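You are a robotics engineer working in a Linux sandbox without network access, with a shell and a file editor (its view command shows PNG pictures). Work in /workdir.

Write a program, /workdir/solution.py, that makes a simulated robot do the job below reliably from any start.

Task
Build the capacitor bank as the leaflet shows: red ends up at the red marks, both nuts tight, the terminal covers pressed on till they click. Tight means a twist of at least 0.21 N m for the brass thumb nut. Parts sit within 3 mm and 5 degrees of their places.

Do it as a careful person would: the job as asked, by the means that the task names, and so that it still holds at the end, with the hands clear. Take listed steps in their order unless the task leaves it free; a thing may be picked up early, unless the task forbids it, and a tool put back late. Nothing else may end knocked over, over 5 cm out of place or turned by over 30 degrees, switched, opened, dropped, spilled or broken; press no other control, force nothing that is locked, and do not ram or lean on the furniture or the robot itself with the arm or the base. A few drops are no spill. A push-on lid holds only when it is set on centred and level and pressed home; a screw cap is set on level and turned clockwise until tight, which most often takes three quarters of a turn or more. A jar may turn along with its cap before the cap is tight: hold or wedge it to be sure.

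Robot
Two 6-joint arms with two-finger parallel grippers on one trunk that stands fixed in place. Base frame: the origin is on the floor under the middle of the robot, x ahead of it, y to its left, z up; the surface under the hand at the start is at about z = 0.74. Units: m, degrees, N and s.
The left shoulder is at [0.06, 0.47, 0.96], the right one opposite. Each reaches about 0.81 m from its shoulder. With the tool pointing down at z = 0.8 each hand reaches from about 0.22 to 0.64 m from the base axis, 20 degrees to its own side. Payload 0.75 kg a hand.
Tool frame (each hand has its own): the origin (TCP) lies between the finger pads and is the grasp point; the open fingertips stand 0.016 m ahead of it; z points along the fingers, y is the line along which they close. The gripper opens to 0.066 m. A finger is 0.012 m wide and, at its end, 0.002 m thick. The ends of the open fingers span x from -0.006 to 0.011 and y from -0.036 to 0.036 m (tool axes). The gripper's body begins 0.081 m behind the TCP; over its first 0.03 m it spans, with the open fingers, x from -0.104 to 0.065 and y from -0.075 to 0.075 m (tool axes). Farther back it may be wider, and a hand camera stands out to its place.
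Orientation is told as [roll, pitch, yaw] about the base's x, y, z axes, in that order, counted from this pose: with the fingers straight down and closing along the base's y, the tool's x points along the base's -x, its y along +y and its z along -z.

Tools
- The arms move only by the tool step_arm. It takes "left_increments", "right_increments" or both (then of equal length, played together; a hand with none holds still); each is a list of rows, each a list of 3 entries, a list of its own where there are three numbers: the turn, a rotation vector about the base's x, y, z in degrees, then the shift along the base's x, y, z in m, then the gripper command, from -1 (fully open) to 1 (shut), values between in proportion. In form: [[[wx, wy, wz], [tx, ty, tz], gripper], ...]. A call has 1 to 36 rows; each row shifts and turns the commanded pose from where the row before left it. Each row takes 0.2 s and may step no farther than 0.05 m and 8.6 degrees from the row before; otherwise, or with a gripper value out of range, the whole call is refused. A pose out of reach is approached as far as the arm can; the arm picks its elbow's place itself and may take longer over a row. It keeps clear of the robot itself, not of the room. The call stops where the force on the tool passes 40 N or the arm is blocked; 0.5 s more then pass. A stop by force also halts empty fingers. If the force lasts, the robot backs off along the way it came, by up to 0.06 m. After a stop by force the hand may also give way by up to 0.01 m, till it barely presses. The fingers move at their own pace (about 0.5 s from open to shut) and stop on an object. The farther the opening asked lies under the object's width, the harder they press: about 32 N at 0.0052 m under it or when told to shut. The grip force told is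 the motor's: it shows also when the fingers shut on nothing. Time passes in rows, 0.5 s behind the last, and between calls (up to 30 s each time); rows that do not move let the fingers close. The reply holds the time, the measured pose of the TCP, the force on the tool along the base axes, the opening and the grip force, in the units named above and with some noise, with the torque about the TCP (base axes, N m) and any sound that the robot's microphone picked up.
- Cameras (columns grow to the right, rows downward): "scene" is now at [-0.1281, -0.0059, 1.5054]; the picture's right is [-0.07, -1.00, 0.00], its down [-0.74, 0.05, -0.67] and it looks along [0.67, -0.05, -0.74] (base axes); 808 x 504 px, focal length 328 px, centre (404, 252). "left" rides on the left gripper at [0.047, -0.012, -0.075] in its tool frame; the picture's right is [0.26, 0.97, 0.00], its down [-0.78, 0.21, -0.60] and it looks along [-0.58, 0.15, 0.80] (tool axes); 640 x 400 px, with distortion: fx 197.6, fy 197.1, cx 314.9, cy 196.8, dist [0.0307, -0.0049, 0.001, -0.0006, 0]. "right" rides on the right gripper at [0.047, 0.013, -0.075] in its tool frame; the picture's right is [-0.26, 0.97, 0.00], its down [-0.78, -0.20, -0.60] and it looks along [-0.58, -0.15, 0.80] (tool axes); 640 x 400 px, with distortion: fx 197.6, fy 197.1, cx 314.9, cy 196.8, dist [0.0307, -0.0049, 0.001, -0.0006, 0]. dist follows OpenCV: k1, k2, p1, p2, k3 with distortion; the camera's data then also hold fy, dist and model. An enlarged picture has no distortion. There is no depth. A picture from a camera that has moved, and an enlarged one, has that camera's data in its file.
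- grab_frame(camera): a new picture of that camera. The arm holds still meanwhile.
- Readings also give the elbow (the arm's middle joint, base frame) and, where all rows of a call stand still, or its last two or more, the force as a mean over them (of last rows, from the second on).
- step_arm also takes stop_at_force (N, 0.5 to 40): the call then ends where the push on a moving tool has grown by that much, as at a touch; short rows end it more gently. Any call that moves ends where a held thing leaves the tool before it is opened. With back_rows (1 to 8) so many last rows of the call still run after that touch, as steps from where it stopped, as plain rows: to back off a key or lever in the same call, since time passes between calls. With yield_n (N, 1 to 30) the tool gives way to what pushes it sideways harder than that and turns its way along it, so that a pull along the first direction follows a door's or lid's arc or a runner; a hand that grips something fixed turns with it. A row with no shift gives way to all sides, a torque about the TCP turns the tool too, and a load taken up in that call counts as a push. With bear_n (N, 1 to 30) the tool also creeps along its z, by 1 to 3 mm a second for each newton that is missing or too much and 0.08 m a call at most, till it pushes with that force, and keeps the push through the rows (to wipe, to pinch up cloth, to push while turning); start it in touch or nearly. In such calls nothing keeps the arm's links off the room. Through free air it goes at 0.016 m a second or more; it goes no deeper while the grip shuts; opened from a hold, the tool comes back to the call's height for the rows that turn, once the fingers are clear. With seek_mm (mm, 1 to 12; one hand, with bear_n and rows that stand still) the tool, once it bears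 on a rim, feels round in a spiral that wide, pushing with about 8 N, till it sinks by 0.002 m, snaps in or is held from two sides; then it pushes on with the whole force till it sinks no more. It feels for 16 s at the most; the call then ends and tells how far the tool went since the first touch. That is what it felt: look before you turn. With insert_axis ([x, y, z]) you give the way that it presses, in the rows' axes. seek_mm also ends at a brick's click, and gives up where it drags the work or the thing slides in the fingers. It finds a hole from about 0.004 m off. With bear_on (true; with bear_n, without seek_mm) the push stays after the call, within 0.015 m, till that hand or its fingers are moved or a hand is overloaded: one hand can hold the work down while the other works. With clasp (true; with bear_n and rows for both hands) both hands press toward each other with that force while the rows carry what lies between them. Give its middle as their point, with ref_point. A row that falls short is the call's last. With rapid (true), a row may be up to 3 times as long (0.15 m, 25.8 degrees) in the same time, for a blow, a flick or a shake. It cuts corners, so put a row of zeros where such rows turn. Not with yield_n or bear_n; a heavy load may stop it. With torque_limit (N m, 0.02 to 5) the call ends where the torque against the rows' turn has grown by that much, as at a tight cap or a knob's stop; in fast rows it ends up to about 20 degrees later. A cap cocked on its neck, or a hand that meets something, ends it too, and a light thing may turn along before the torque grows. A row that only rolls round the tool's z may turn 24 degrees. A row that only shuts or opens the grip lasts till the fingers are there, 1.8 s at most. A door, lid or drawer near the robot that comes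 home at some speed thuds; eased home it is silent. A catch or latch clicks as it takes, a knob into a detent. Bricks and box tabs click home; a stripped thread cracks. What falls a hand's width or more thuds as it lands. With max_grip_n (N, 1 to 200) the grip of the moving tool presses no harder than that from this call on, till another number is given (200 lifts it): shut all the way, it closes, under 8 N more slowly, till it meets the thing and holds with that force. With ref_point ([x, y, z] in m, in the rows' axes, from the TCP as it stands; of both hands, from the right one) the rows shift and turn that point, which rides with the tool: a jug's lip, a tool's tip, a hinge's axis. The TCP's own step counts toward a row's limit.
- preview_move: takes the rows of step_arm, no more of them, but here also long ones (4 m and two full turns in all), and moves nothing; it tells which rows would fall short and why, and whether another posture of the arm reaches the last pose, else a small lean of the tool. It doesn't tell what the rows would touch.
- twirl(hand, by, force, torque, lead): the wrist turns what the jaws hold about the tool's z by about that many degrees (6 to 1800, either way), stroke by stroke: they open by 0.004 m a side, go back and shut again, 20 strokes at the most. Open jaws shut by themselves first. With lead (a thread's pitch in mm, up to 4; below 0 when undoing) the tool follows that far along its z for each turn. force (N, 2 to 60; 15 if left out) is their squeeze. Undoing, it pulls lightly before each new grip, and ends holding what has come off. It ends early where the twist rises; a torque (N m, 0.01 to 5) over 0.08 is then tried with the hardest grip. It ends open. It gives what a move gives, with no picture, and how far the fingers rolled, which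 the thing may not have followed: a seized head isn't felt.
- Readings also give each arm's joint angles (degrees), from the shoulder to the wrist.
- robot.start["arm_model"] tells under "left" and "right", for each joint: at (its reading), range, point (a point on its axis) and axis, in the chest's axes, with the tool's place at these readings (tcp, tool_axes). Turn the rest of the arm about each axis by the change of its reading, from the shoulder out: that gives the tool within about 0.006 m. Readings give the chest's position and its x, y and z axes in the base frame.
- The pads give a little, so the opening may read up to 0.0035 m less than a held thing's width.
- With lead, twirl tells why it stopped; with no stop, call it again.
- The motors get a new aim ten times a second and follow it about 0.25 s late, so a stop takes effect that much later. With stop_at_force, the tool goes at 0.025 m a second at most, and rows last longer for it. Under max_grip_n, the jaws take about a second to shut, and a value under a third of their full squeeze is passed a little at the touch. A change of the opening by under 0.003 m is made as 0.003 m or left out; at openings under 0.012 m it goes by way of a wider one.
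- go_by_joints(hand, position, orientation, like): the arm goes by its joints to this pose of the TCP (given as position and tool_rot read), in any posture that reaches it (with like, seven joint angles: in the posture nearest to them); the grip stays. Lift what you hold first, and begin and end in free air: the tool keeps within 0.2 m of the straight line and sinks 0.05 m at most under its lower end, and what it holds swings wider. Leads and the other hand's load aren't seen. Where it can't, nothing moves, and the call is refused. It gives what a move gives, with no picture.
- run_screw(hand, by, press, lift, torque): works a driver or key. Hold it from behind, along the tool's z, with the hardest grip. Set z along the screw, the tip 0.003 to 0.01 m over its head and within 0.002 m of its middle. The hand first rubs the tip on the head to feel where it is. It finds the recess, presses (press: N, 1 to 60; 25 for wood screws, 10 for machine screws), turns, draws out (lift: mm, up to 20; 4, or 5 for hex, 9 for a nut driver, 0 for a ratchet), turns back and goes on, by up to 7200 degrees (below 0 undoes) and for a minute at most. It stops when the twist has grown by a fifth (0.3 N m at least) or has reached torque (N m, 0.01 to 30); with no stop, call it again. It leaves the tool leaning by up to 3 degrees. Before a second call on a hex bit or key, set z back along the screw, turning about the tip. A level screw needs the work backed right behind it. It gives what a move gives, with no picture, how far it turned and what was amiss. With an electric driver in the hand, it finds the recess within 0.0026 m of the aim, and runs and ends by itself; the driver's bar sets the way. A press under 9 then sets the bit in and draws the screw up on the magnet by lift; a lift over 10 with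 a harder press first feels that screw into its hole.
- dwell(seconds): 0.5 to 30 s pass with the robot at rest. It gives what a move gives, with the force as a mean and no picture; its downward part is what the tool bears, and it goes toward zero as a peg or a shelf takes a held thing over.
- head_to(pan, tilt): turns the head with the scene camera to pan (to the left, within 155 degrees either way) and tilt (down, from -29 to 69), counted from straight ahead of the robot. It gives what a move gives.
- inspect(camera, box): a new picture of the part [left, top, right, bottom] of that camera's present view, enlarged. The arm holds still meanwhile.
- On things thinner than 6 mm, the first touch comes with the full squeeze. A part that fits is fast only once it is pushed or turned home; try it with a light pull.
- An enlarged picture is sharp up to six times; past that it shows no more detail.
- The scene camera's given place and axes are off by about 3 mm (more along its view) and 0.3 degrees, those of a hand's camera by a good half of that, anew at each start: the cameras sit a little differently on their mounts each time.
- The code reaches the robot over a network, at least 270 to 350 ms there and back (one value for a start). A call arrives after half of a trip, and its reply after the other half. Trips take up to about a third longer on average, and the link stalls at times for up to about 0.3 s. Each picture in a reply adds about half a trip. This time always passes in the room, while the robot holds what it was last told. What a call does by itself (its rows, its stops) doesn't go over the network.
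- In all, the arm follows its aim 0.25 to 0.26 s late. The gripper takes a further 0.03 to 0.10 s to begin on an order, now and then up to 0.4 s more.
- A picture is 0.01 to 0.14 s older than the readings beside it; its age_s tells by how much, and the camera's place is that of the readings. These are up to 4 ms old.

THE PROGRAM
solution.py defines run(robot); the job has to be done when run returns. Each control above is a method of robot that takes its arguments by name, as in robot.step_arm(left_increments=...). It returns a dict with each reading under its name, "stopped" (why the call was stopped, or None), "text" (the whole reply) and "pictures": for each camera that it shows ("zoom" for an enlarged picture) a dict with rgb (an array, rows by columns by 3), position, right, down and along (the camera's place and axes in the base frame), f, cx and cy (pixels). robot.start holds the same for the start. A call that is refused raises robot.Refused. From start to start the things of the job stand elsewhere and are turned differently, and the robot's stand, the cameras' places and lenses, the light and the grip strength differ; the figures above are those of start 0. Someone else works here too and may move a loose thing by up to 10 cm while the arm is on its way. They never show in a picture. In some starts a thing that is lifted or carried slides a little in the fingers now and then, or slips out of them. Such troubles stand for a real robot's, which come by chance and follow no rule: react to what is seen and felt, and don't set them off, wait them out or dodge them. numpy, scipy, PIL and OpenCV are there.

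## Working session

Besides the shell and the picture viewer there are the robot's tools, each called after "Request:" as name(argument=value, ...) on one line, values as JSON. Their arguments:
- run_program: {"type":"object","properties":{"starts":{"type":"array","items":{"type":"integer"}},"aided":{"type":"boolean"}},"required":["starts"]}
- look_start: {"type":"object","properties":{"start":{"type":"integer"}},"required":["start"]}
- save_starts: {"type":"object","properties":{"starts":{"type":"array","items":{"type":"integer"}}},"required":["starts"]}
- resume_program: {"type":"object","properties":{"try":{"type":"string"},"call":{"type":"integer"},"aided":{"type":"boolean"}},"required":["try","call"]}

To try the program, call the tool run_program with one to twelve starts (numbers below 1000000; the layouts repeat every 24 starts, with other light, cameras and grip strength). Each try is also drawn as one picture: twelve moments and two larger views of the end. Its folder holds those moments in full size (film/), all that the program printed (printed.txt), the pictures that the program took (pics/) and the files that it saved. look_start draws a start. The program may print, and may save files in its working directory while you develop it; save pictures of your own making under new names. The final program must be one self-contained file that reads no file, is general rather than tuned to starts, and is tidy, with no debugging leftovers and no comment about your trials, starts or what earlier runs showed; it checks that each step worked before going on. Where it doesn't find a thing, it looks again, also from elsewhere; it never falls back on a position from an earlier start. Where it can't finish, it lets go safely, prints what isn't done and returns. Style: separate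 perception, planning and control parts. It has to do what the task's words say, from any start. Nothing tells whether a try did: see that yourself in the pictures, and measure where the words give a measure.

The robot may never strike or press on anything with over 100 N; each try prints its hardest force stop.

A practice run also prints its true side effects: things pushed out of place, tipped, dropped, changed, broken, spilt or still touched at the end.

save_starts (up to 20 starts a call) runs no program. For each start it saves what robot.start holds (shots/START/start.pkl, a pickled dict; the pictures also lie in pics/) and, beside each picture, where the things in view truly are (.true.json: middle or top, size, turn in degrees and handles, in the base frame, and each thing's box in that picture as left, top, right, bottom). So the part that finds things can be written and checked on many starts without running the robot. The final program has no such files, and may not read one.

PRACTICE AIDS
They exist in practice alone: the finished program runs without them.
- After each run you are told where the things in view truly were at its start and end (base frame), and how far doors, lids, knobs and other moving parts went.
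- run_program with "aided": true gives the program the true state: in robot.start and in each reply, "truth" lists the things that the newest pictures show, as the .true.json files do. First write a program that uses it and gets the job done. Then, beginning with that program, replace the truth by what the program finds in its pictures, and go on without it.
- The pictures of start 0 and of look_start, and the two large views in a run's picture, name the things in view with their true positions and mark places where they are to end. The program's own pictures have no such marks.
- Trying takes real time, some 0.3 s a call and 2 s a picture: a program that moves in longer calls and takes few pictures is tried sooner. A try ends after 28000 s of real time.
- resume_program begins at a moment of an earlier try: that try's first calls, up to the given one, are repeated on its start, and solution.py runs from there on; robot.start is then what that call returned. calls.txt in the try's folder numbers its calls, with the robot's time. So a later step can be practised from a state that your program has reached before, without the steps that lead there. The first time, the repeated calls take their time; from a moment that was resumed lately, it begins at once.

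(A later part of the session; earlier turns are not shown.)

```bash
cd /workdir/dev; n=$(grep -n "===== red cover" ../runs/051_start104/notes.txt | head -1 | cut -d: -f1); tail -n +$n ../runs/051_start104/notes.txt | cut -c1-260 | grep -v -E "  down|still" | head -170
```

```text
[1228] ===== red cover t=1925 real=3710
[1228] take 1.7902372854465283 right [ 0.44 -0.41  0.74]
[1229] travel left 1 [-0.9 -0.2 -0.7  0.   0.1 -0.6] q [  8.33 -35.32 117.98   0.56  95.31   9.88]
[1230] travel right 3 [-0.1 -1.9  0.1  0.  -0.1 -0. ] q [  -3.39   20.32  120.08   37.25   39.17 -108.46]
[1231] bearings right 0.83 227 [-0.1 -2.4  1.  -0.3 -0.1 -0.3] sd [0.6 0.5 0.4 0.1 0.1 0.3]
[1232] sight right red cover 0.92 112 [ 0.2 -0.8  0.3  0.2 -0.1  1.7] sd [0.  0.1 0.1 0.1 0.1 2.7]
[1234] sight right red cover 0.92 111 [ 0.5 -0.3  0.   0.  -0.   0.3] sd [0.  0.1 0.1 0.1 0.1 1.5]
[1238] grasp red cover 18.9 [-1.   0.6  0.3] [-1.   0.2 -0.1 -0.5 -0.6 -0.2]
[1240] sight right red cover 0.86 88 [ 0.2  0.7  0.3  0.2 -0.8 -0. ] sd [0.  0.1 0.1 0.1 0.1 0.6]
[1241] travel right 2 [-0.1  0.1 -1.4 -0.2  0.   0.3] q [50.54 42.18 56.31 -4.86 56.91  4.34]
[1242] bearings right 0.84 345 [-0.1  0.5  0.5 -0.1  0.2  0.3] sd [0.3 0.4 0.3 0.1 0.1 0.1]
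[1243] sight right red cover 0.87 86 [-0.5 -0.5 -0.2 -0.1  0.3 -0. ] sd [0.1 0.1 0.1 0.1 0.1 0.6]
[1245] bearings right 0.82 352 [ 0.9  0.3  0.1 -0.2  0.3  0.1] sd [0.4 0.4 0.3 0.1 0.2 0.1]
[1246] sight right red cover 0.86 86 [-0.1 -0.   0.  -0.   0.1 -0. ] sd [0.1 0.1 0.1 0.1 0.1 0.6]
[1247] aim [0. 0. 0.]
[1248]   line 0.018000000000000002 [ 0.3 -0.2  0. ] [-0.2  0.3 -0.1]
[1249]   sink 3.0 [0. 0.] [-0.3 -0.2 15.4 -0.4  0.5 -0.1]
[1250]   sink 3.0 [0. 0.] [-0.3 -0.5 11.3 -0.6  0.7  0. ]
[1251]   sink 3.0 [0. 0.] [-0.8 -0.1  5.2 -0.9  0.9  0. ]
[1252]   sink 3.0 [0. 0.] [-0.6  0.1  1.9 -1.   0.9 -0. ]
[1253]   sink 3.0 [0. 0.] [-0.6  0.2  1.7  0.1  0.1 -0.3]
[1254]   sink 4.2 [-0.4  0.1] [-0.1  0.4  1.6 -0.  -0.3  0.2]
[1255]   sink 5.4 [-0.2  0.3] [-0.2  0.6  1.6  0.1 -0.2  0.2]
[1256]   sink 6.6 [-0.2  0.5] [-0.   0.8  1.5  0.  -0.1  0.1]
[1257]   tracked 1.7 [  0.92 228.02] [-0. -0.  0.  0. -0. -0.] [ 470.63 -127.5   754.02]
[1258] bearings right 0.81 340 [-0.3 -0.9  0.7  0.1  0.1  0.1] sd [0.3 0.4 0.3 0.1 0.2 0.1]
[1259] sight right red cover 0.74 86 [-0.1 -0.1  0.1 -0.1 -0.  -0. ] sd [0.1 0.1 0.1 0.1 0.1 0.6]
[1259] held at [-0.5  0.2  1.8 -0.  -0.1  0.1] landing [-0.33 -0.24  0.  ]
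[1260]   ! step_arm None ['heard: snap']
[1260] press 6 [ 6.3  7.1 15.1] [468.25   0.64 880.36]
[1264]   tracked 2.5 [  0.92 242.  ] [ 0. -0.  0. -0.  0.  0.] [ 470.71 -127.44  754.02]
[1265] bearings right 0.83 341 [ 1.   0.1  0.7 -0.1  0.4 -0.1] sd [0.4 0.4 0.3 0.1 0.2 0.1]
[1266] sight right red cover 0.86 116 [-1.7 -0.6  1.7 -0.1  0.2  0. ] sd [0.1 0.1 0.1 0.1 0.1 1.5]
[1266] seated at [-2.87 -0.55  1.54] 0.0
[1267] sight right red cover 0.88 116 [-0.  -0.   0.   0.1 -0.   0. ] sd [0.1 0.  0.1 0.1 0.1 2. ]
[1269] sight right red cover 0.84 112 [ 0.1  0.  -0.5 -0.1  0.   0. ] sd [0.1 0.1 0.1 0.1 0.1 0.7]
[1273] grasp red cover 18.599999999999998 [3.7 4.6 7.8] [ 0.2  0.1 -0.5 -0.4  0.3  0.2]
[1275] travel right 1 [ -4.6  -7.1 -23.5  -2.5   2.4  -0.4] q [50.34 43.74 57.12 -4.92 57.78  4.8 ]
[1276] bearings right 0.47 376 [ 0.1  1.7 -3.  -1.3  0.1  0.1] sd [0.5 0.5 0.5 0.2 0.2 0.1]
[1277] sight right red cover 0.87 82 [ 0.8  1.4 -0.1  4.8 -2.5  0.1] sd [0.1 0.  0.1 0.1 0.1 0.6]
[1278]   ! step_arm stopped in row 6 (right hand): the force on the tool passed its limit at 40 N (the readings are from after the stop); the commanded pose is now the measured one ['stopped in row 6 (right hand): the force on the tool passed its limit at 40 N
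[1279] bearings right 0.29 334 [ 0.9  0.5  1.7  0.5  0.5 -0.8] sd [0.5 0.5 0.6 0.2 0.3 0.2]
[1279]   NO BEARINGS
[1280]   tracked 5 [  0.85 252.  ] [-4.8 -1.1  0.   0.  -0.   1.4] [ 465.87 -128.52  754.02]
[1281] sight right red cover 0.80 82 [ 0.6  0.2 -0.2  0.7 -2.3  0. ] sd [0.1 0.  0.1 0.1 0.1 0.6]
[1282]   ! step_arm stopped in row 6 (right hand): the force on the tool passed its limit at 40 N (the readings are from after the stop); the commanded pose is now the measured one ['stopped in row 6 (right hand): the force on the tool passed its limit at 40 N
[1282] aim [0. 0. 0.]
[1283]   ! step_arm stopped in row 5 (right hand): the force on the tool passed its limit at 40 N (the readings are from after the stop); the commanded pose is now the measured one ['stopped in row 5 (right hand): the force on the tool passed its limit at 40 N
[1283]   line 0.018000000000000002 [ -8.9  -2.5 -17.5] [-1.6  1.   0.2]
[1284]   ! step_arm stopped in row 5 (right hand): the force on the tool passed its limit at 40 N (the readings are from after the stop); the commanded pose is now the measured one ['stopped in row 5 (right hand): the force on the tool passed its limit at 40 N
[1284]   line 0.018000000000000002 [ -9.3  -2.5 -17.7] [-1.9  1.4  0.4]
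[1285]   line 0.018000000000000002 [ -5.   -2.9 -15.6] [-1.4  0.9 -0.1]
[1286]   line 0.018000000000000002 [ -1.   -3.8 -13.4] [-1.5  0.1 -0.7]
[1287]   line 0.018000000000000002 [ -0.6  -3.8 -13.2] [-1.2  0.3 -0.4]
[1288]   sink 3.0 [0. 0.] [ 2.2 -1.6  0.3 -0.5  0.1  0.1]
[1289]   sink 3.0 [0. 0.] [ 2.8 -1.4  0.2 -0.4 -0.1  0.1]
[1290]   tracked 1.7 [  0.92 223.86] [ 3.   0.1  0.  -0.   0.  -0.9] [ 468.9  -128.44  754.02]
[1291] bearings right 0.85 342 [ 0.9  0.6  0.5  0.1  0.1 -0.1] sd [0.4 0.3 0.3 0.1 0.2 0.1]
[1292] sight right red cover 0.86 82 [-0.3 -0.2 -0.1 -0.3  0.4 -0. ] sd [0.1 0.  0.1 0.1 0.1 0.6]
[1292] held at [ 2.5 -0.9  0.6 -0.4  0.4 -0. ] landing [ 2.2  -1.63  0.  ]
[1293] press 6 [0.3 1.4 5. ] [466.2    0.81 880.42]
[1294] press 10 [10.5 15.  13.6] [466.21   0.71 880.42]
[1295] press 14 [10.2 12.5 16.5] [466.14   0.59 880.41]
[1296] press 18 [17.9 21.3 22.3] [466.08   0.46 880.3 ]
[1302]   tracked 2.5 [  0.92 241.78] [ 0.1  0.3  0.   0.   0.  -0.1] [ 468.87 -128.3   754.02]
[1303] bearings right 0.86 312 [ 1.5  0.5  0.6 -0.   0.4 -0.1] sd [0.5 0.4 0.4 0.1 0.2 0.2]
[1304] sight right red cover 0.90 114 [-1.2 -0.5  1.2 -0.1 -0.1 -0.2] sd [0.1 0.  0.1 0.1 0.1 1.5]
[1304] seated at [-1.9  -0.9   1.08] 0.3
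[1305] travel right 1 [ 2.5  0.7 22.  -0.5 -2.8  0.1] q [-36.09 -27.69 108.53  -0.94  95.64 -37.96]
[1307] travel left 1 [ 1.4  0.2  0.5 -0.2 -0.2  0.3] q [-50.37  42.7   54.3    2.94  60.96  -5.29]
[1309] bearings left 0.87 706 [-0.8 -0.1  0.8  0.1 -0.1  0. ] sd [0.2 0.1 0.2 0.  0.1 0. ]
[1313] press 3 [ 4.2 -5.  12.3] [463.8    5.94 896.41]
[1314] press 8 [ 4.7 -5.4 18.3] [463.8    6.04 896.21]
[1315] press 14 [-1.8  3.2 20.9] [463.79   6.13 896.12]
[1316]   ! step_arm stopped in row 10 (left hand): the force on the tool passed its limit at 40 N (the readings are from after the stop); the commanded pose is now the measured one ['stopped in row 10 (left hand): the force on the tool passed its limit at 40 N
[1316] press 20 [-2.8  3.2 -0.8] [462.68   6.02 896.74]
[1317] press 25 [  9.4 -11.6  30.2] [461.63   7.92 895.21]
[1318]   ! step_arm stopped in row 3 (left hand): the force on the tool passed its limit at 40 N (the readings are from after the stop); the commanded pose is now the measured one ['stopped in row 3 (left hand): the force on the tool passed its limit at 40 N (
[1318] press 30 [-1.6  2.1 -0.2] [461.34   7.92 895.9 ]
[1320] travel left 1 [ 3.2 -4.1 13.3 -1.2 -1.2  0.1] q [-50.48  42.4   52.8    3.    61.35  -5.18]
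[1322]   tracked 2.5 [  0.93 239.26] [ 0.1  0.1  0.   0.   0.  -0. ] [ 468.86 -128.3   754.02]
[1323] bearings left 0.88 702 [-0.5 -0.1  0.3  0.  -0.1 -0. ] sd [0.2 0.1 0.2 0.  0.1 0. ]
[1327] press 3 [-3.8  6.   6.6] [464.76   5.48 896.67]
[1328] press 8 [-5.7  8.7 13.3] [464.85   5.58 896.48]
[1329] press 14 [ 11.1 -11.   26.1] [464.94   5.57 895.98]
[1330] press 20 [-1.4  3.  27.3] [464.73   5.86 895.9 ]
[1331]   ! step_arm stopped in row 6 (left hand): the force on the tool passed its limit at 40 N (the readings are from after the stop); the commanded pose is now the measured one ['stopped in row 6 (left hand): the force on the tool passed its limit at 40 N (
[1331] press 25 [-1.7  3.6  1.2] [464.44   5.66 896.89]
[1332]   ! step_arm stopped in row 32 (left hand): the force on the tool passed its limit at 40 N (the readings are from after the stop); the commanded pose is now the measured one ['stopped in row 32 (left hand): the force on the tool passed its limit at 40 N
[1332] press 30 [-5.3  4.9 -0.4] [463.82   6.46 896.92]
[1334] travel left 1 [ 1.4 -3.8 13.8 -1.3 -1.  -0.4] q [-50.4   42.1   53.24   2.43  61.26  -4.47]
[1336]   tracked 2.5 [  0.93 240.38] [-0.1  0.   0.  -0.   0.   0. ] [ 468.83 -128.27  754.02]
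[1337] bearings left 0.87 706 [ 0.2 -0.2  0.1  0.1 -0.  -0. ] sd [0.2 0.1 0.2 0.  0.1 0. ]
[1341] press 3 [-0.1  0.6  8.9] [466.33   4.66 896.56]
[1342] press 8 [  9.3 -11.3  21.6] [466.33   4.56 896.36]
[1343] press 14 [-2.7  4.1 22. ] [466.22   4.75 896.27]
[1344]   ! step_arm stopped in row 10 (left hand): the force on the tool passed its limit at 40 N (the readings are from after the stop); the commanded pose is now the measured one ['stopped in row 10 (left hand): the force on the tool passed its limit at 40 N
[1344] press 20 [-4.5  5.1  1.5] [465.92   4.65 896.87]
[1345]   ! step_arm stopped in row 35 (left hand): the force on the tool passed its limit at 40 N (the readings are from after the stop); the commanded pose is now the measured one ['stopped in row 35 (left hand): the force on the tool passed its limit at 40 N
[1345] press 25 [-2.9  4.1  1.8] [465.41   5.45 896.57]
[1346]   ! step_arm stopped in row 35 (left hand): the force on the tool passed its limit at 40 N (the readings are from after the stop); the commanded pose is now the measured one ['stopped in row 35 (left hand): the force on the tool passed its limit at 40 N
[1346] press 30 [-4.1  3.8  1.7] [464.79   6.34 896.89]
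[1347] TROUBLE the red cover doesn't click
[1347] ===== trouble t=2161 real=4408
[1352] travel right 1 [-0.3  0.8  1.2 -0.1 -0.  -0.3] q [-35.29 -26.89 111.9   -2.29  94.03 -36.98]
[1354] travel left 1 [ 0.9  0.8 -2.7 -0.1  0.8 -0.1] q [  8.64 -34.37 117.91   0.47  95.06   9.68]
[1362]   tracked 4 [  0.91 191.84] [-0.1  0.   0.   0.   0.  -0. ] [ 468.68 -128.2   754.02]
[1363] travel left 1 [ 1.7 -0.6  0.1 -0.1 -0.2  0.3] q [-50.31  43.02  53.88   2.83  61.15  -5.27]
[1364] bearings left 0.87 700 [-0.  -0.1  0.6  0.  -0.   0. ] sd [0.2 0.1 0.2 0.  0.1 0. ]
[1368] press 3 [0.6 0.9 9.6] [464.75   5.98 897.02]
[1369] press 8 [ 3.3 -1.7 18. ] [464.84   5.98 896.93]
[1370] press 14 [ 3.8 -3.3 22.6] [464.83   6.17 896.93]
[1371] press 20 [ 12.5 -14.1  35. ] [464.92   6.27 896.74]
[1372]   ! step_arm stopped in row 2 (left hand): the force on the tool passed its limit at 40 N (the readings are from after the stop); the commanded pose is now the measured one ['stopped in row 2 (left hand): the force on the tool passed its limit at 40 N (
[1372] press 25 [-2.9  2.4  0.3] [464.52   6.36 897.93]
[1373]   ! step_arm stopped in row 32 (left hand): the force on the tool passed its limit at 40 N (the readings are from after the stop); the commanded pose is now the measured one ['stopped in row 32 (left hand): the force on the tool passed its limit at 40 N
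[1373] press 30 [-2.8  2.5  0.2] [464.22   6.76 897.53]
[1375] travel left 1 [ 1.2 -2.1  7.4 -0.7 -0.7  0.2] q [-50.43  42.32  54.02   2.8   60.9   -5.26]
[1377]   tracked 2.5 [  0.93 235.96] [ 0.1 -0.   0.   0.  -0.   0. ] [ 468.75 -128.2   754.02]
[1378] bearings left 0.87 704 [ 0.5  0.   0.1  0.   0.1 -0. ] sd [0.2 0.1 0.2 0.  0.1 0. ]
[1382] press 3 [-5.9  7.2  8.8] [463.45   6.51 897.34]
[1383] press 8 [ 0.7  1.2 16.2] [463.45   6.61 897.14]
[1384] press 14 [ 0.   3.2 20.9] [463.45   6.71 896.94]
[1385]   ! step_arm stopped in row 10 (left hand): the force on the tool passed its limit at 40 N (the readings are from after the stop); the commanded pose is now the measured one ['stopped in row 10 (left hand): the force on the tool passed its limit at 40 N
[1385] press 20 [-3.7  3.1  0.5] [463.25   6.6  897.65]
[1386]   ! step_arm stopped in row 36 (left hand): the force on the tool passed its limit at 40 N (the readings are from after the stop); the commanded pose is now the measured one ['stopped in row 36 (left hand): the force on the tool passed its limit at 40 N
[1386] press 25 [ 0.3 -0.4  2.5] [462.83   7.59 897.25]
[1387]   ! step_arm stopped in row 32 (left hand): the force on the tool passed its limit at 40 N (the readings are from after the stop); the commanded pose is now the measured one ['stopped in row 32 (left hand): the force on the tool passed its limit at 40 N
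[1387] press 30 [-0.6  0.4  1.6] [462.52   7.98 897.24]
[1389] travel left 1 [ 0.4 -1.6  8.6 -0.9 -0.4 -0.2] q [-50.34  41.98  54.43   2.33  60.79  -4.77]
[1391]   tracked 2.5 [  0.91 236.71] [-0.   0.1  0.   0.  -0.   0. ] [ 468.69 -128.14  754.02]
[1392] bearings left 0.88 707 [ 0.3  0.1 -0.1  0.   0.2  0. ] sd [0.2 0.1 0.2 0.  0.1 0. ]
[1396] press 3 [ 6.2 -8.6 15.7] [464.35   5.51 896.98]
[1397] press 8 [ 2.5  1.4 15.8] [464.15   5.72 896.89]
[1398] press 14 [ 6.7 -7.5 25.2] [464.35   5.72 896.69]
[1399]   ! step_arm stopped in row 6 (left hand): the force on the tool passed its limit at 40 N (the readings are from after the stop); the commanded pose is now the measured one ['stopped in row 6 (left hand): the force on the tool passed its limit at 40 N (
[1399] press 20 [-2.1  1.5  1.7] [464.08   5.64 897.29]
[1400]   ! step_arm stopped in row 31 (left hand): the force on the tool passed its limit at 40 N (the readings are from after the stop); the commanded pose is now the measured one ['stopped in row 31 (left hand): the force on the tool passed its limit at 40 N
[1400] press 25 [-1.7  2.1  1. ] [463.89   5.84 897.37]
[1401]   ! step_arm stopped in row 31 (left hand): the force on the tool passed its limit at 40 N (the readings are from after the stop); the commanded pose is now the measured one ['stopped in row 31 (left hand): the force on the tool passed its limit at 40 N
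[1401] press 30 [-3.4  3.9  0.1] [463.     6.55 897.48]
[1402] TROUBLE the red cover doesn't click
[1402] ===== trouble t=2292 real=4805
[1407] travel left 1 [-1.2 -1.6 -0.7 -0.2  0.5 -0.6] q [  8.17 -35.11 118.1    0.41  95.21   9.7 ]
[1415]   tracked 4 [  0.91 194.55] [-0.1  0.1  0.  -0.  -0.  -0. ] [ 468.56 -128.07  754.02]
[1416] travel right 1 [-0.6 -0.  -1.3  0.1  0.7  0.1] q [-35.27 -26.45 112.06  -2.54  94.09 -37.39]
[1418] travel left 1 [ 0.4  1.7 -3.8  0.4 -0.   0.4] q [-50.39  42.75  55.12   3.2   60.6   -5.56]
[1419] bearings left 0.88 711 [-0.2  0.2 -0.5 -0.  -0.  -0. ] sd [0.2 0.1 0.2 0.  0.1 0. ]
[1423] press 3 [ 14.7 -17.   17.6] [464.83   5.86 896.58]
[1424] press 8 [-9.3 10.6 12.9] [464.62   6.16 896.5 ]
[1425] press 14 [  9.8 -10.1  26.5] [465.01   6.25 896.4 ]
[1426]   ! step_arm stopped in row 3 (left hand): the force on the tool passed its limit at 40 N (the readings are from after the stop); the commanded pose is now the measured one ['stopped in row 3 (left hand): the force on the tool passed its limit at 40 N (
[1426] press 20 [-2.5  1.8  0. ] [464.02   6.05 897.61]
[1427]   ! step_arm stopped in row 34 (left hand): the force on the tool passed its limit at 40 N (the readings are from after the stop); the commanded pose is now the measured one ['stopped in row 34 (left hand): the force on the tool passed its limit at 40 N
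[1427] press 25 [-1.5  2.   2.2] [463.72   6.66 897.01]
[1428]   ! step_arm stopped in row 29 (left hand): the force on the tool passed its limit at 40 N (the readings are from after the stop); the commanded pose is now the measured one ['stopped in row 29 (left hand): the force on the tool passed its limit at 40 N
[1428] press 30 [-2.9  2.5  0.1] [463.61   6.84 896.99]
[1430] travel left 1 [ 0.9 -0.6  7.6 -0.6 -0.5  0.1] q [-50.35  42.02  54.43   2.71  60.88  -5.06]
[1432]   tracked 2.5 [  0.91 233.43] [ 0.   0.1  0.  -0.   0.   0. ] [ 468.58 -128.03  754.02]
[1433] bearings left 0.87 702 [ 0.3 -0.   0.2 -0.   0.   0. ] sd [0.2 0.1 0.2 0.  0.1 0. ]
[1437] press 3 [-8.9 11.   7.8] [465.53   7.04 896.92]
[1438] press 8 [ 14.2 -17.2  20.1] [465.53   7.14 896.7 ]
[1439]   ! step_arm stopped in row 10 (left hand): the force on the tool passed its limit at 40 N (the readings are from after the stop); the commanded pose is now the measured one ['stopped in row 10 (left hand): the force on the tool passed its limit at 40 N
[1439] press 14 [-3.6  4.1  0.9] [465.34   7.04 897.29]
[1440]   ! step_arm stopped in row 28 (left hand): the force on the tool passed its limit at 40 N (the readings are from after the stop); the commanded pose is now the measured one ['stopped in row 28 (left hand): the force on the tool passed its limit at 40 N
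[1440] press 20 [-2.3  3.1  0.4] [464.74   7.24 897.09]
[1441]   ! step_arm stopped in row 29 (left hand): the force on the tool passed its limit at 40 N (the readings are from after the stop); the commanded pose is now the measured one ['stopped in row 29 (left hand): the force on the tool passed its limit at 40 N
[1441] press 25 [-3.2  1.8  0.6] [464.44   7.74 897.09]
[1442]   ! step_arm stopped in row 29 (left hand): the force on the tool passed its limit at 40 N (the readings are from after the stop); the commanded pose is now the measured one ['stopped in row 29 (left hand): the force on the tool passed its limit at 40 N
[1442] press 30 [-1.5  1.6  0. ] [464.54   8.14 897.18]
```

```bash
cd /workdir/dev; for r in ../runs/051_*; do echo "== $r"; grep -E "TROUBLE|standing" $r/notes.txt | cut -c1-90 | awk '{printf "%s | ", $0} END {print ""}' | sed 's/  */ /g' | cut -c1-900; done
```

```text
== ../runs/051_start100
[474] standing 0.97 267 | [474] standing 0.98 264 | [474] standing 0.96 263 | [474] standing 0.96 266 | [474] standing 0.97 265 | [474] standing 0.94 269 | 
== ../runs/051_start102
[556] standing 0.95 263 | [556] standing 0.98 265 | [556] standing 0.96 264 | [556] standing 0.96 267 | [556] standing 0.95 264 | [556] standing 0.91 266 | 
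== ../runs/051_start103
[527] standing 0.96 260 | [527] standing 0.97 262 | [527] standing 0.97 263 | [527] standing 0.95 262 | [527] standing 0.96 263 | [527] standing 0.93 259 | [872] TROUBLE the nut 2 doesn't show in its place | 
== ../runs/051_start104
[487] standing 0.96 260 | [487] standing 0.97 264 | [487] standing 0.96 262 | [487] standing 0.94 263 | [487] standing 0.93 265 | [487] standing 0.89 263 | [1143] TROUBLE the fingers don't come to nut 2 | [1347] TROUBLE the red cover doesn't click | [1402] TROUBLE the red cover doesn't click | [1457] TROUBLE the red cover doesn't click | [1510] TROUBLE the red cover doesn't click | [1565] TROUBLE the red cover doesn't click | [1621] TROUBLE the red cover doesn't click | 
== ../runs/051_start106
[540] standing 0.92 261 | [540] standing 0.93 264 | [540] standing 0.93 263 | [540] standing 0.95 263 | [540] standing 0.93 263 | [540] standing 0.94 265 | 
== ../runs/051_start112
[551] standing 0.95 259 | [551] standing 0.96 262 | [551] standing 0.94 259 | [551] standing 0.95 261 | [551] standing 0.96 264 | [551] standing 0.93 259 | 
== ../runs/051_start116
[511] standing 0.93 266 | [511] standing 0.95 264 | [511] standing 0.95 266 | [511] standing 0.95 264 | [511] standing 0.96 264 | [511] standing 0.95 269 | 
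== ../runs/051_start118
[478] standing 0.92 260 | [478] standing 0.94 264 | [478] standing 0.93 263 | [478] standing 0.94 262 | [478] standing 0.92 264 | [478] standing 0.87 261 | 
== ../runs/051_start119
[488] standing 0.93 267 | [488] standing 0.98 265 | [488] standing 0.94 266 | [488] standing 0.94 268 | [488] standing 0.96 265 | [488] standing 0.96 267 | 
== ../runs/051_start97
[512] standing 0.92 259 | [512] standing 0.93 263 | [512] standing 0.92 260 | [512] standing 0.92 262 | [512] standing 0.91 263 | [512] standing 0.87 259 | 
== ../runs/051_start98
[490] standing 0.94 262 | [490] standing 0.96 263 | [490] standing 0.95 264 | [490] standing 0.93 263 | [490] standing 0.94 264 | [490] standing 0.9 259 | 
== ../runs/051_start99
[506] standing 0.94 262 | [506] standing 0.96 263 | [506] standing 0.96 261 | [506] standing 0.95 263 | [506] standing 0.94 265 | [506] standing 0.93 261 | [745] TROUBLE the nut isn't where it was | 
```

```bash
cd /workdir/dev; cat src/75_work.py
```

```text
# ======================================================================================
# Control: picking up, passing on and putting in
# ======================================================================================

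def misfit(part, seat):
    """How a part lies off a pose: the shift, the slope of its length (of a plate), and its tilt."""
    tilt = angle(part.axis, seat[:3, 2])
    if part.kind in PLATES:
        slope = np.arcsin(min(size(np.cross(part.T[:3, 1], seat[:3, 1])), 1))
        return part.p - seat[:3, 3], slope, min(tilt, np.pi - tilt)
    return part.p - seat[:3, 3], 0, tilt


def is_over(part, seat, leeway=0.0):
    return size((part.p - seat[:3, 3])[:2]) < 2.6 * MM + leeway


def is_down(part, seat, height, leeway=0.0):
    """Whether a part has come down to a height over its seat, all along and level."""
    shift, slope, tilt = misfit(part, seat)
    ends, steepest = (0.039 * np.sin(slope), 3 * DEG) if part.kind == "link" else (0, 1.1 * DEG)
    return shift[2] + ends < height + 2 * MM + leeway and tilt < 4.5 * DEG and slope < steepest


def is_threaded(part, seat, depth):
    """Whether a nut's bore has come over the tip of its post, so that it slides down when it is let go."""
    shift, _, tilt = misfit(part, seat)
    return part.kind == "nut" and size(shift[:2]) < 2.5 * MM and shift[2] + 4.3 * MM * np.sin(tilt) < depth - 0.8 * MM


class Worker(Bench):
    """The robot's skills with single parts."""

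    def nearest(self, part):
        return min(self.rig.arms.values(), key=lambda arm: size(part.p - arm.chain.shoulder))

    def sight(self, camera, part, basis):
        """Finds a part near where it is believed to be. Tells the share of its edges that show, or 0."""
        view, before = self.rig.close_up(camera, part), part.T
        case(part.kind.replace(" ", "_"), view, part, basis, self.others(part))  #DEV
        trace, _ = locate(view, [part], part, basis, self.others(part))
        if part.kind == "nut" and camera != "scene":
            trace = fit_teeth(view, part, basis, self.others(part), before)
        note("sight", camera, part.kind, "%.2f %.0f" % trace.support(), tw(twist_between(before, part.T)), "sd", tw(np.sqrt(np.diag(_))))  #DEV
        overlay(trace, "sight")  #DEV
        if not credible(trace):
            part.T = before
            return 0
        return trace.support()[0]

    def sight_whole(self, plate):
        """Finds a long plate with the scene camera, which alone sees both its ends."""
        basis = slack((1.2, 3, 1.2), (0.4, 0.4, 0.3), plate.T[:3, :3])
        return any(self.sight("scene", plate, scale * basis) for scale in (1, 3))

    def check_hold(self, arm):
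        """Measures how the load sits in the fingers."""
        if abs(arm.opening - width_of(arm.load.kind)) > 5 * MM:
            raise Trouble(f"the {arm.load.kind} isn't in the hand")
        hold, swings = arm.hold, () if arm.load.kind in LONG else (20, -20, 40, -40)
        for mm, deg, swung in ((2.5, 3, 0), (5, 9, 0), *((3, 6, swung) for swung in swings)):
            arm.hold = turned(hold, about(1, swung * DEG), Z * 0.012)
            seen = self.sight(arm.side, arm.load, slack((mm, 0.6, mm), (0.6, deg, 0.6), arm.T[:3, :3]))
            if seen:
                break
        else:
            arm.hold, arm.load.T = hold, arm.T @ hold
        if not (arm.load.kind in LONG and self.sight_whole(arm.load)) and not seen:
            raise Trouble(f"the {arm.load.kind} doesn't show in the hand")
        arm.hold = inverse(arm.T) @ arm.load.T

    def look(self, arm):
        """Measures the load against the holder. A long plate hides the holder from the hand's camera."""
        if arm.load.kind in LONG:
            self.watch_holder()
        else:
            self.take_bearings(arm)
        self.check_hold(arm)

    def feel(self, arm, goal):
        """Lets the fingertips down on a face that they should touch at a pose, to learn their true height."""
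        stuck = 0
        for _ in range(12):
            before = arm.T[2, 3]
            arm.steer(shifted(goal, Z * (before - goal[2, 3] - 0.003 - 0.002 * stuck)), free=False)
            stuck = stuck + 1 if before - arm.T[2, 3] < 0.4 * MM else 0
            note("  feel", tw(twist_between(goal, arm.T)))  #DEV
            if stuck >= 2 and before - goal[2, 3] < 0.005:
                break
        self.unsettle()
        if self.take_bearings(arm) and stuck >= 2:
            note("floor", (goal[2, 3] - arm.T[2, 3]) * 1e3, arm.calibration.errors[6:9] * 1e3)  #DEV
            arm.calibration.learn_height(arm.q, goal[2, 3] - arm.T[2, 3])

    def feel_floor(self, arm):
        """Touches the holder's floor, if the arm reaches it with ease."""
        goal = tool_pose(carry(self.holder.T, (0, 0.104 * arm.aside, TIP)), -Z, X * arm.aside)
        if strain(arm, goal) > 4:
            return
        self.travel(arm, shifted(goal, Z * 0.03), 0.012)
        self.take_bearings(arm)
        for gap in (0.012, 0.005):
            arm.steer(shifted(goal, Z * gap))
        self.feel(arm, goal)
        arm.glide(shifted(goal, Z * 0.03), free=False)

    def close_in(self, arm, part, grip, toward, doubt):
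        """Brings the open fingers to a grip on a part from a direction. doubt(mm) gives the part's slack."""
        for gaps, off in (((0.018,), 4), ((0.007, 0.002, 0), 1.5)):
            if not self.sight(arm.side, part, doubt(off)):
                self.missed = part
                raise Trouble(f"the {part.kind} isn't where it was")
            for gap in gaps:
                arm.steer(backed(part.T @ grip, gap, toward))
                note("  down", gap, tw(twist_between(backed(part.T @ grip, gap, toward), arm.T)))  #DEV
        for attempt in range(8):
            miss, leeway = arm.T[:3, 3] - (part.T @ grip)[:3, 3], (1 + 0.35 * max(attempt - 1, 0)) * MM
            if size(miss[:2]) < 1.2 * leeway and abs(miss[2]) < (1.5 if part.kind == "cell" else 0.7) * leeway:
                return
            arm.steer(part.T @ grip)
            note("  again", tw(twist_between(part.T @ grip, arm.T)))  #DEV
        raise Trouble(f"the fingers don't come to the {part.kind}")

    def grasp(self, arm, part, grip, toward, doubt):
        """Closes in on a part and grips it."""
        self.close_in(arm, part, grip, toward, doubt)
        hold = inverse(arm.T) @ part.T
        arm.set_grip(1.0)
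        note("grasp", part.kind, arm.opening * 1e3, arm.force, tw(twist_between(part.T @ grip, arm.T)))  #DEV
        if abs(arm.opening - width_of(part.kind)) > 5 * MM:
            raise Trouble(f"the fingers missed the {part.kind}")
        arm.load, arm.hold = part, shifted(hold, -Y * (hold[1, 3] - inverse(grip)[1, 3]))

    def check_way_up(self, arm, part):
        """Makes sure of the way up of a nut or a cover that may have fallen: it looks much the same either way."""
        basis = lying_slack(4, 12, 0.15, 0.2)
        share, T = self.sight(arm.side, part, basis), part.T
        if share < 0.8:
            part.T = T @ pose(Z * part.shape.bounds[1][2], UPSIDE_DOWN)
            if self.sight(arm.side, part, basis) > max(share + 0.12, 0.7):
                raise Trouble(f"the {part.kind} lies the other way up")
            part.T = T

    def pick(self, arm, part, tool):
        """Comes down on a part, grips it and lifts it."""
        self.park(self.rig.partner(arm))
        self.travel(arm, backed(tool, 0.055 if part.kind == "cell" else 0.045, Z), gape(part.kind))
        self.take_bearings(arm)
        on_table = part.p[2] < self.holder.p[2] + 0.07
        taken, placed = (sum(body.kind == part.kind for body in bodies) for bodies in (self.vacated, self.seated))
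        if part.kind.endswith(("nut", "cover")) and on_table and taken > placed:
            T = part.T
            self.check_way_up(arm, part)
            tool = shifted(tool, part.p - T[:3, 3]) if abs(part.axis[2]) > 0.9 else part.T @ inverse(T) @ tool
        level = (1.2, 0.6) if part.kind == "cell" else (0.15, 0.2)   # only a cell is big enough to show its own height
        self.grasp(arm, part, inverse(part.T) @ tool, Z,
                   lambda off: lying_slack(off, off * (1 + 2 * has_fallen(part)), *level))
        self.loose.remove(part)
        if on_table:
            self.vacated.append(Body(part.shape, part.T, part.kind))
        arm.glide(shifted(arm.T, Z * 0.035))
        self.check_hold(arm)

    def pass_on(self, giver, placer, goal):
        """Passes a cell to the other hand, on its way to the hand that puts it in at a goal."""
        taker, cell, room = self.rig.partner(giver), giver.load, self.room()
        plans = (plan_handover(giver, taker, room, grip)[1] for grip in passing_grips(taker, placer, room, goal))
        give, take = next(filter(None, plans), (None, None))
        if give is None:
            raise Trouble("no way to pass the cell on")
        grip = inverse(give @ giver.hold) @ take
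        self.park(taker)
        self.travel(giver, give)
        self.travel(taker, backed(take, 0.07), WIDEST)
        self.check_hold(giver)
        taker.glide(backed(cell.T @ grip, 0.045))
        giver.load = None
        try:
            self.grasp(taker, cell, grip, None, lambda off: slack(off, (0.6 * off, 0.6 * off, 0), cell.T[:3, :3]))
        except Trouble:
            giver.load = cell
            taker.set_grip(-1.0)
            taker.glide(backed(taker.T, 0.06), free=False)
            raise
        giver.set_grip(-1.0)
        note("passed", tw(twist_between(take, taker.T)), tw(twist_between(give, giver.T)), giver.force, taker.force)  #DEV
        giver.glide(backed(giver.T, 0.06))
        self.check_hold(taker)
        return taker

    def draw_near(self, part):
        """Pinches a part that lies too far off for a proper grip, and sets it down nearer."""
        arm = self.nearest(part)
        grip, goal = plan_drawing(arm, self.room(without=part), part)
        if goal is None:
            return
        self.park(self.rig.partner(arm))
        self.travel(arm, backed(part.T @ grip, 0.045, Z), gape(part.kind))
        twist = twist_between(part.T, goal)
        self.close_in(arm, part, grip, Z, lambda off: lying_slack(off, off, 0.15, 0.2))
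        grip = inverse(part.T) @ arm.T
        arm.set_grip(1.0)
        for share, lift in ((0, 0.01), (0.5, 0.01), (1, 0.01), (1, 0.004), (1, 0)):
            arm.glide(shifted(nudged(part.T, share * twist), Z * lift) @ grip, free=lift > 0)
            note("  draw", arm.opening * 1e3, arm.force, tw(twist_between(shifted(nudged(part.T, share * twist), Z * lift) @ grip, arm.T)), arm.q / DEG)  #DEV
        part.T = nudged(part.T, twist)
        arm.set_grip(grip_command(gape(part.kind)))
        arm.glide(backed(arm.T, 0.045, Z))

    def take(self, kind, plans):
        """Picks up the handiest loose part of a kind. plans(part) gives the ways to do so: cost, arm and tool pose."""
        options = [(*plan, part) for part in self.loose if part.kind == kind for plan in plans(part)]
        if not options:
            raise Trouble(f"no {kind} is in sight")
        cost, arm, tool, part = min(options, key=lambda option: option[0])
        note("take", cost, arm.side, part.p)  #DEV
        if cost == np.inf:
            if kind not in PLATES and size(part.p - self.nearest(part).chain.shoulder) > 0.68:
                self.draw_near(part)
            raise Trouble(f"no {kind} can be gripped")
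        self.pick(arm, part, tool)
        return arm

    def fetch_cell(self, place):
        """Gets a cell into the hand that best reaches its place, held by the end to be on top. Gives that arm."""
        goal, arms = self.holder.T @ place.T, self.rig.arms.values()
        costs = {arm: placing_grips(arm, self.room(), goal)[0][0] + 2 * (arm is self.rig.left) for arm in arms}
        placer, helper = sorted(arms, key=costs.get)

        def plans(cell):
            cost, *plan = plan_cell(placer, helper, self.room(without=cell), cell, goal)
            return [(cost - 1000 * self.over_holder(cell), *plan)]   # a cell that has fallen there is in the way

        arm = self.rig.laden or self.take("cell", plans)
        for passes in range(7):
            bearable = 4 if arm is helper else 12 + 10 * passes
            if arm.hold[2, 2] * goal[2, 2] < -0.7 and self.stance(arm, place, self.room())[0] < bearable:
                return arm
            arm = self.pass_on(arm, placer, goal)
        raise Trouble("the cell can't be held as it has to be")

    def carrying(self, arm, part, place):
        """The cost of taking a part to a place with one hand, and the tool's pose to pick it up."""
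        return plan_carry(arm, self.room(without=part), part, self.holder.T @ place.T, place.depth + 0.02)

    def stand_up(self, kind):
        """Stands the fallen parts of a kind on their bases again, by quarter turns."""
        def plans(part):
            for arm in self.rig.arms.values() if has_fallen(part) else ():
                cost, tool = best_stance(arm, self.room(without=part), grips_on_fallen(part), gape(kind), 0.045)
                yield cost, arm, tool

        for _ in range(6):
            if self.rig.laden or not any(has_fallen(part) for part in self.loose if part.kind == kind):
                return
            self.lay_down(self.take(kind, plans))
        raise Trouble(f"the {kind} doesn't stand up")

    def fetch(self, place, rank):
        """Gets a part for a place into a hand that reaches it, if need be by way of a shelf. Gives that arm.

        Of like parts it prefers that with the place's rank from the left, so that none is left too far from its place.
        """
        kind, targets = place.kind, {}
        for arm in self.rig.arms.values():
            targets[arm] = [(0, place)]
            for shelf in shelves(kind):
                shelved = Body(SHAPES[kind], self.holder.T @ shelf.T, kind)
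                targets[arm].append((2 + self.carrying(self.rig.partner(arm), shelved, place)[0], shelf))

        def plans(part):
            off_rank = abs(sum(other.kind == kind and other.p[1] > part.p[1] for other in self.loose) - rank)
            for arm in targets:
                cost, target = cheapest(targets[arm], lambda target: self.carrying(arm, part, target)[0])
                yield cost + (arm is self.rig.left) + 3 * off_rank, arm, target and self.carrying(arm, part, target)[1]

        self.stand_up(kind)
        arm = self.rig.laden or self.take(kind, plans)
        _, target = cheapest(targets[arm], lambda target: 1.5 * self.stance(arm, target, self.room())[0])
        if target is None:
            self.lay_down(arm)
            raise Trouble(f"the {kind} can't be put in as it was held")
        if target is place:
            return arm
        self.put(arm, target)
        self.seated.remove(target.part)
        self.loose.append(target.part)
        target.part.T = pose((*target.part.p[:2], self.seat_for(target)[2, 3]))
        return self.take(kind, lambda part: plans(part) if part is target.part else ())

    def lay_down(self, arm):
        """Lays the load where a part lay before."""
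        part, goal = arm.load, plan_laying(arm, self.room(arm), self.vacated)
        if goal is None:
            raise Trouble(f"there is no room to lay down the {part.kind}")
        self.travel(arm, shifted(goal, Z * 0.04))
        self.take_bearings(arm)
        self.line_up(arm, goal @ arm.hold, 0.008)
        self.sink(arm, goal @ arm.hold, -0.002, -0.002)
        self.let_go(arm)
        part.T = settled(part)
        self.loose.append(part)

    def bring(self, arm, goal, free=True):
        """Steers the load to a pose. Tells how far its guides then are from their places, seen from above."""
        arm.steer(goal @ inverse(arm.hold), guides(arm.load), free)
        miss = guides(arm.load) - carry(goal @ inverse(arm.load.T), guides(arm.load))
        if miss[:, 2].min() > 0.014:
            raise Trouble(f"something is in the way of the {arm.load.kind}")
        return miss

    def line_up(self, arm, seat, gap):
        """Brings the load right over its seat."""
        for _ in range(5):
            miss = self.bring(arm, shifted(seat, Z * gap))
            note("  line", gap, (miss * 1e3).round(1).ravel(), tw(twist_between(seat, arm.load.T))[3:])  #DEV
            if np.abs(miss[:, :2]).max() < 0.7 * MM and miss[:, 2].min() < 1.5 * MM:
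                break

    def sink(self, arm, seat, floor, rim=np.inf):
        """Lets the load down to a height over its seat, or till it sinks no more.

        Below a rim it gives way to its guides. Tells how far beside the seat it first met something.
        """
        press, aside, landing = 0.003, np.zeros(3), None
        while press < 0.007:
            height = arm.load.p[2] - seat[2, 3]
            if height < floor:
                break
            goal = shifted(seat, aside + Z * max(height - press, -0.003))
            miss = self.bring(arm, goal, free=False).mean(0) * (1, 1, 0)
            sunk = height - (arm.load.p[2] - seat[2, 3])
            note("  sink", round(press * 1e3, 1), (aside[:2] * 1e3).round(1), tw(twist_between(seat, arm.load.T)))  #DEV
            if landing is None and height - sunk < rim + 3 * MM:
                landing = miss + aside
            if sunk > 0.6 * MM:
                press = 0.003
            elif height - sunk < 1.2 * MM or (height - sunk > rim and press > 0.004):
                break
            else:
                press, aside = press + 0.0012, aside + 0.7 * miss * (height - sunk < rim)
        return np.zeros(3) if landing is None else landing

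    def seat_for(self, place):
        """The pose for a place's part, shifted by the play of the parts that it is slipped over."""
        goal = self.holder.T @ place.T
        plays = [carry(under.part.T @ inverse(under.part.seat), goal[:3, 3]) - goal[:3, 3] + under.part.seat[:3, 3]
                 - carry(self.holder.T, under.T[:3, 3]) for under in place.over]
        return shifted(goal, np.mean(plays, 0) * (1, 1, 0)) if plays else goal

    def stance(self, arm, place, room):
        """The cost of putting the load in a place as it is held, and the tool's pose for that."""
        return best_stance(arm, room, stances(place.kind, self.seat_for(place), inverse(arm.hold)),
                           width_of(place.kind) + 0.006, place.depth + 0.02)

    def come_over(self, arm, goal):
        """Carries the load to a pose over the holder. A cell keeps a little away from those that already stand."""
        row = self.holder.T[:3, 1] * (arm.load.kind == "cell")
        goal = shifted(goal, -0.006 * row)
        if row @ (arm.chain.shoulder - goal[:3, 3]) > 0:   # from their side, it has to clear them and come down plumb
            self.travel(arm, shifted(goal, Z * 0.055))
            arm.glide(goal)
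        else:
            self.travel(arm, goal)

    def hover(self, arm, place):
        """Carries the load to just above its guides. Gives its pose in the seat."""
        self.park(self.rig.partner(arm))
        _, tool = self.stance(arm, place, self.room(arm))
        if tool is None:
            raise Trouble(f"no way to put in the {place.name}")
        seat = tool @ arm.hold
        self.come_over(arm, shifted(tool, Z * (place.depth + 0.025)))
        for gap in (0.012, 0.005):
            self.look(arm)
            seat = pose(self.seat_for(place)[:3, 3], seat[:3, :3])
            if angle(tool[:3, 2], (seat @ inverse(arm.hold))[:3, 2]) > 8 * DEG:
                raise Trouble(f"the {place.kind} has turned in the fingers")
            self.bring(arm, shifted(seat, Z * (place.depth + gap)))
        return seat

    def insert(self, arm, place, seat):
        """Lets the load down till it rests. Where it catches on a rim, it is lifted and tried a little aside."""
        landings = []
        leeway = MM if place.kind == "link" else place.leeway   # the cradles may stop the fingers with a link just in
        for attempt in range(10):
            seat, aside = pose(self.seat_for(place)[:3, 3], seat[:3, :3]), next_aim(landings)
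            note("aim", aside * 1e3)  #DEV
            self.line_up(arm, shifted(seat, aside), place.depth + 0.002)
            for floor in ([place.depth - 0.01] if place.depth - place.rest > 0.02 else []) + [place.rest - 0.002]:
                landing = aside + self.sink(arm, shifted(seat, aside), floor, place.depth - 0.002)
                self.unsettle(0.7)
                self.look(arm)
                note("held at", tw(twist_between(seat, arm.load.T)), "landing", landing * 1e3)  #DEV
                if not (is_down(arm.load, seat, max(floor, place.rest), leeway + 0.1 * MM * attempt)
                        or is_threaded(arm.load, seat, place.depth)):
                    break
            else:
                return
            landings.append(landing)
            arm.glide(shifted(arm.T, Z * (place.depth + 0.007 + seat[2, 3] - arm.load.p[2])), free=False)
            self.look(arm)
        raise Trouble(f"the {place.name} doesn't go in")

    def let_go(self, arm):
        """Opens the fingers a little, and less where that wedges them, and draws them away."""
        arm.relax()
        part, arm.load = arm.load, None
        clear = backed(arm.T, 0.048 if part.kind == "cell" else 0.035, Z)
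        for spare in (0.007, 0.001, 0.007):
            arm.set_grip(grip_command(width_of(part.kind) + spare))
            arm.glide(clear)
            if size(clear[:3, 3] - arm.T[:3, 3]) < 0.02:
                return
        raise Trouble(f"the fingers don't come clear of the {part.kind}")

    def sits(self, arm, place, part, seat, leeway):
        """Tells whether a part that was let go sits in its place."""
        if not (part.kind in LONG and self.sight_whole(part)) \
                and not any(self.sight(camera, part, slack(1.5, 1.5)) for camera in (arm.side, "scene")):
            raise Trouble(f"the {place.name} doesn't show in its place")
        seat = pose(self.seat_for(place)[:3, 3], seat[:3, :3])
        note("seated at", misfit(part, seat)[0] * 1e3, round(misfit(part, seat)[2] / DEG, 1))  #DEV
        return is_over(part, seat, leeway) and is_down(part, seat, place.rest, 0.5 * MM + leeway)

    def look_in(self, place):
        """Looks whether a lost part lies at its place. One that doesn't sit right there counts as loose."""
        seat = shifted(self.seat_for(place), Z * place.rest)
        part, lever = Body(SHAPES[place.kind], seat, place.kind), 3 if place.kind in LONG else 0.7
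        if not any(self.sight("scene", part, slack(off, off / lever)) > 0.7 for off in (1.5, 5)):
            return
        if is_over(part, seat) and is_down(part, seat, 0):
            place.part, part.seat = part, seat
        (self.seated if place.part else self.loose).append(part)

    def put(self, arm, place, make_fast=None):
        """Puts the load in its place. If it then doesn't sit right, it is taken again."""
        part = arm.load
        for attempt in range(3):
            seat = self.hover(arm, place)
            self.rig.heard = ""
            self.insert(arm, place, seat)
            if make_fast:
                make_fast(arm)
            self.let_go(arm)
            self.unsettle(0.7)
            part.seat = pose(self.seat_for(place)[:3, 3] + Z * place.rest, seat[:3, :3])
            self.seated.append(part)
            try:
                self.take_bearings(arm)
                if self.sits(arm, place, part, seat, place.leeway + 0.4 * MM * attempt):
                    place.part = part
                    return
            finally:
                if place.part is None:
                    self.seated.remove(part)
            self.grasp(arm, part, inverse(arm.hold), Z, lambda off: slack(off / 2, off / 2))
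            arm.glide(shifted(arm.T, Z * (place.depth + 0.01)), free=False)
        raise Trouble(f"the {place.name} doesn't sit right")
```

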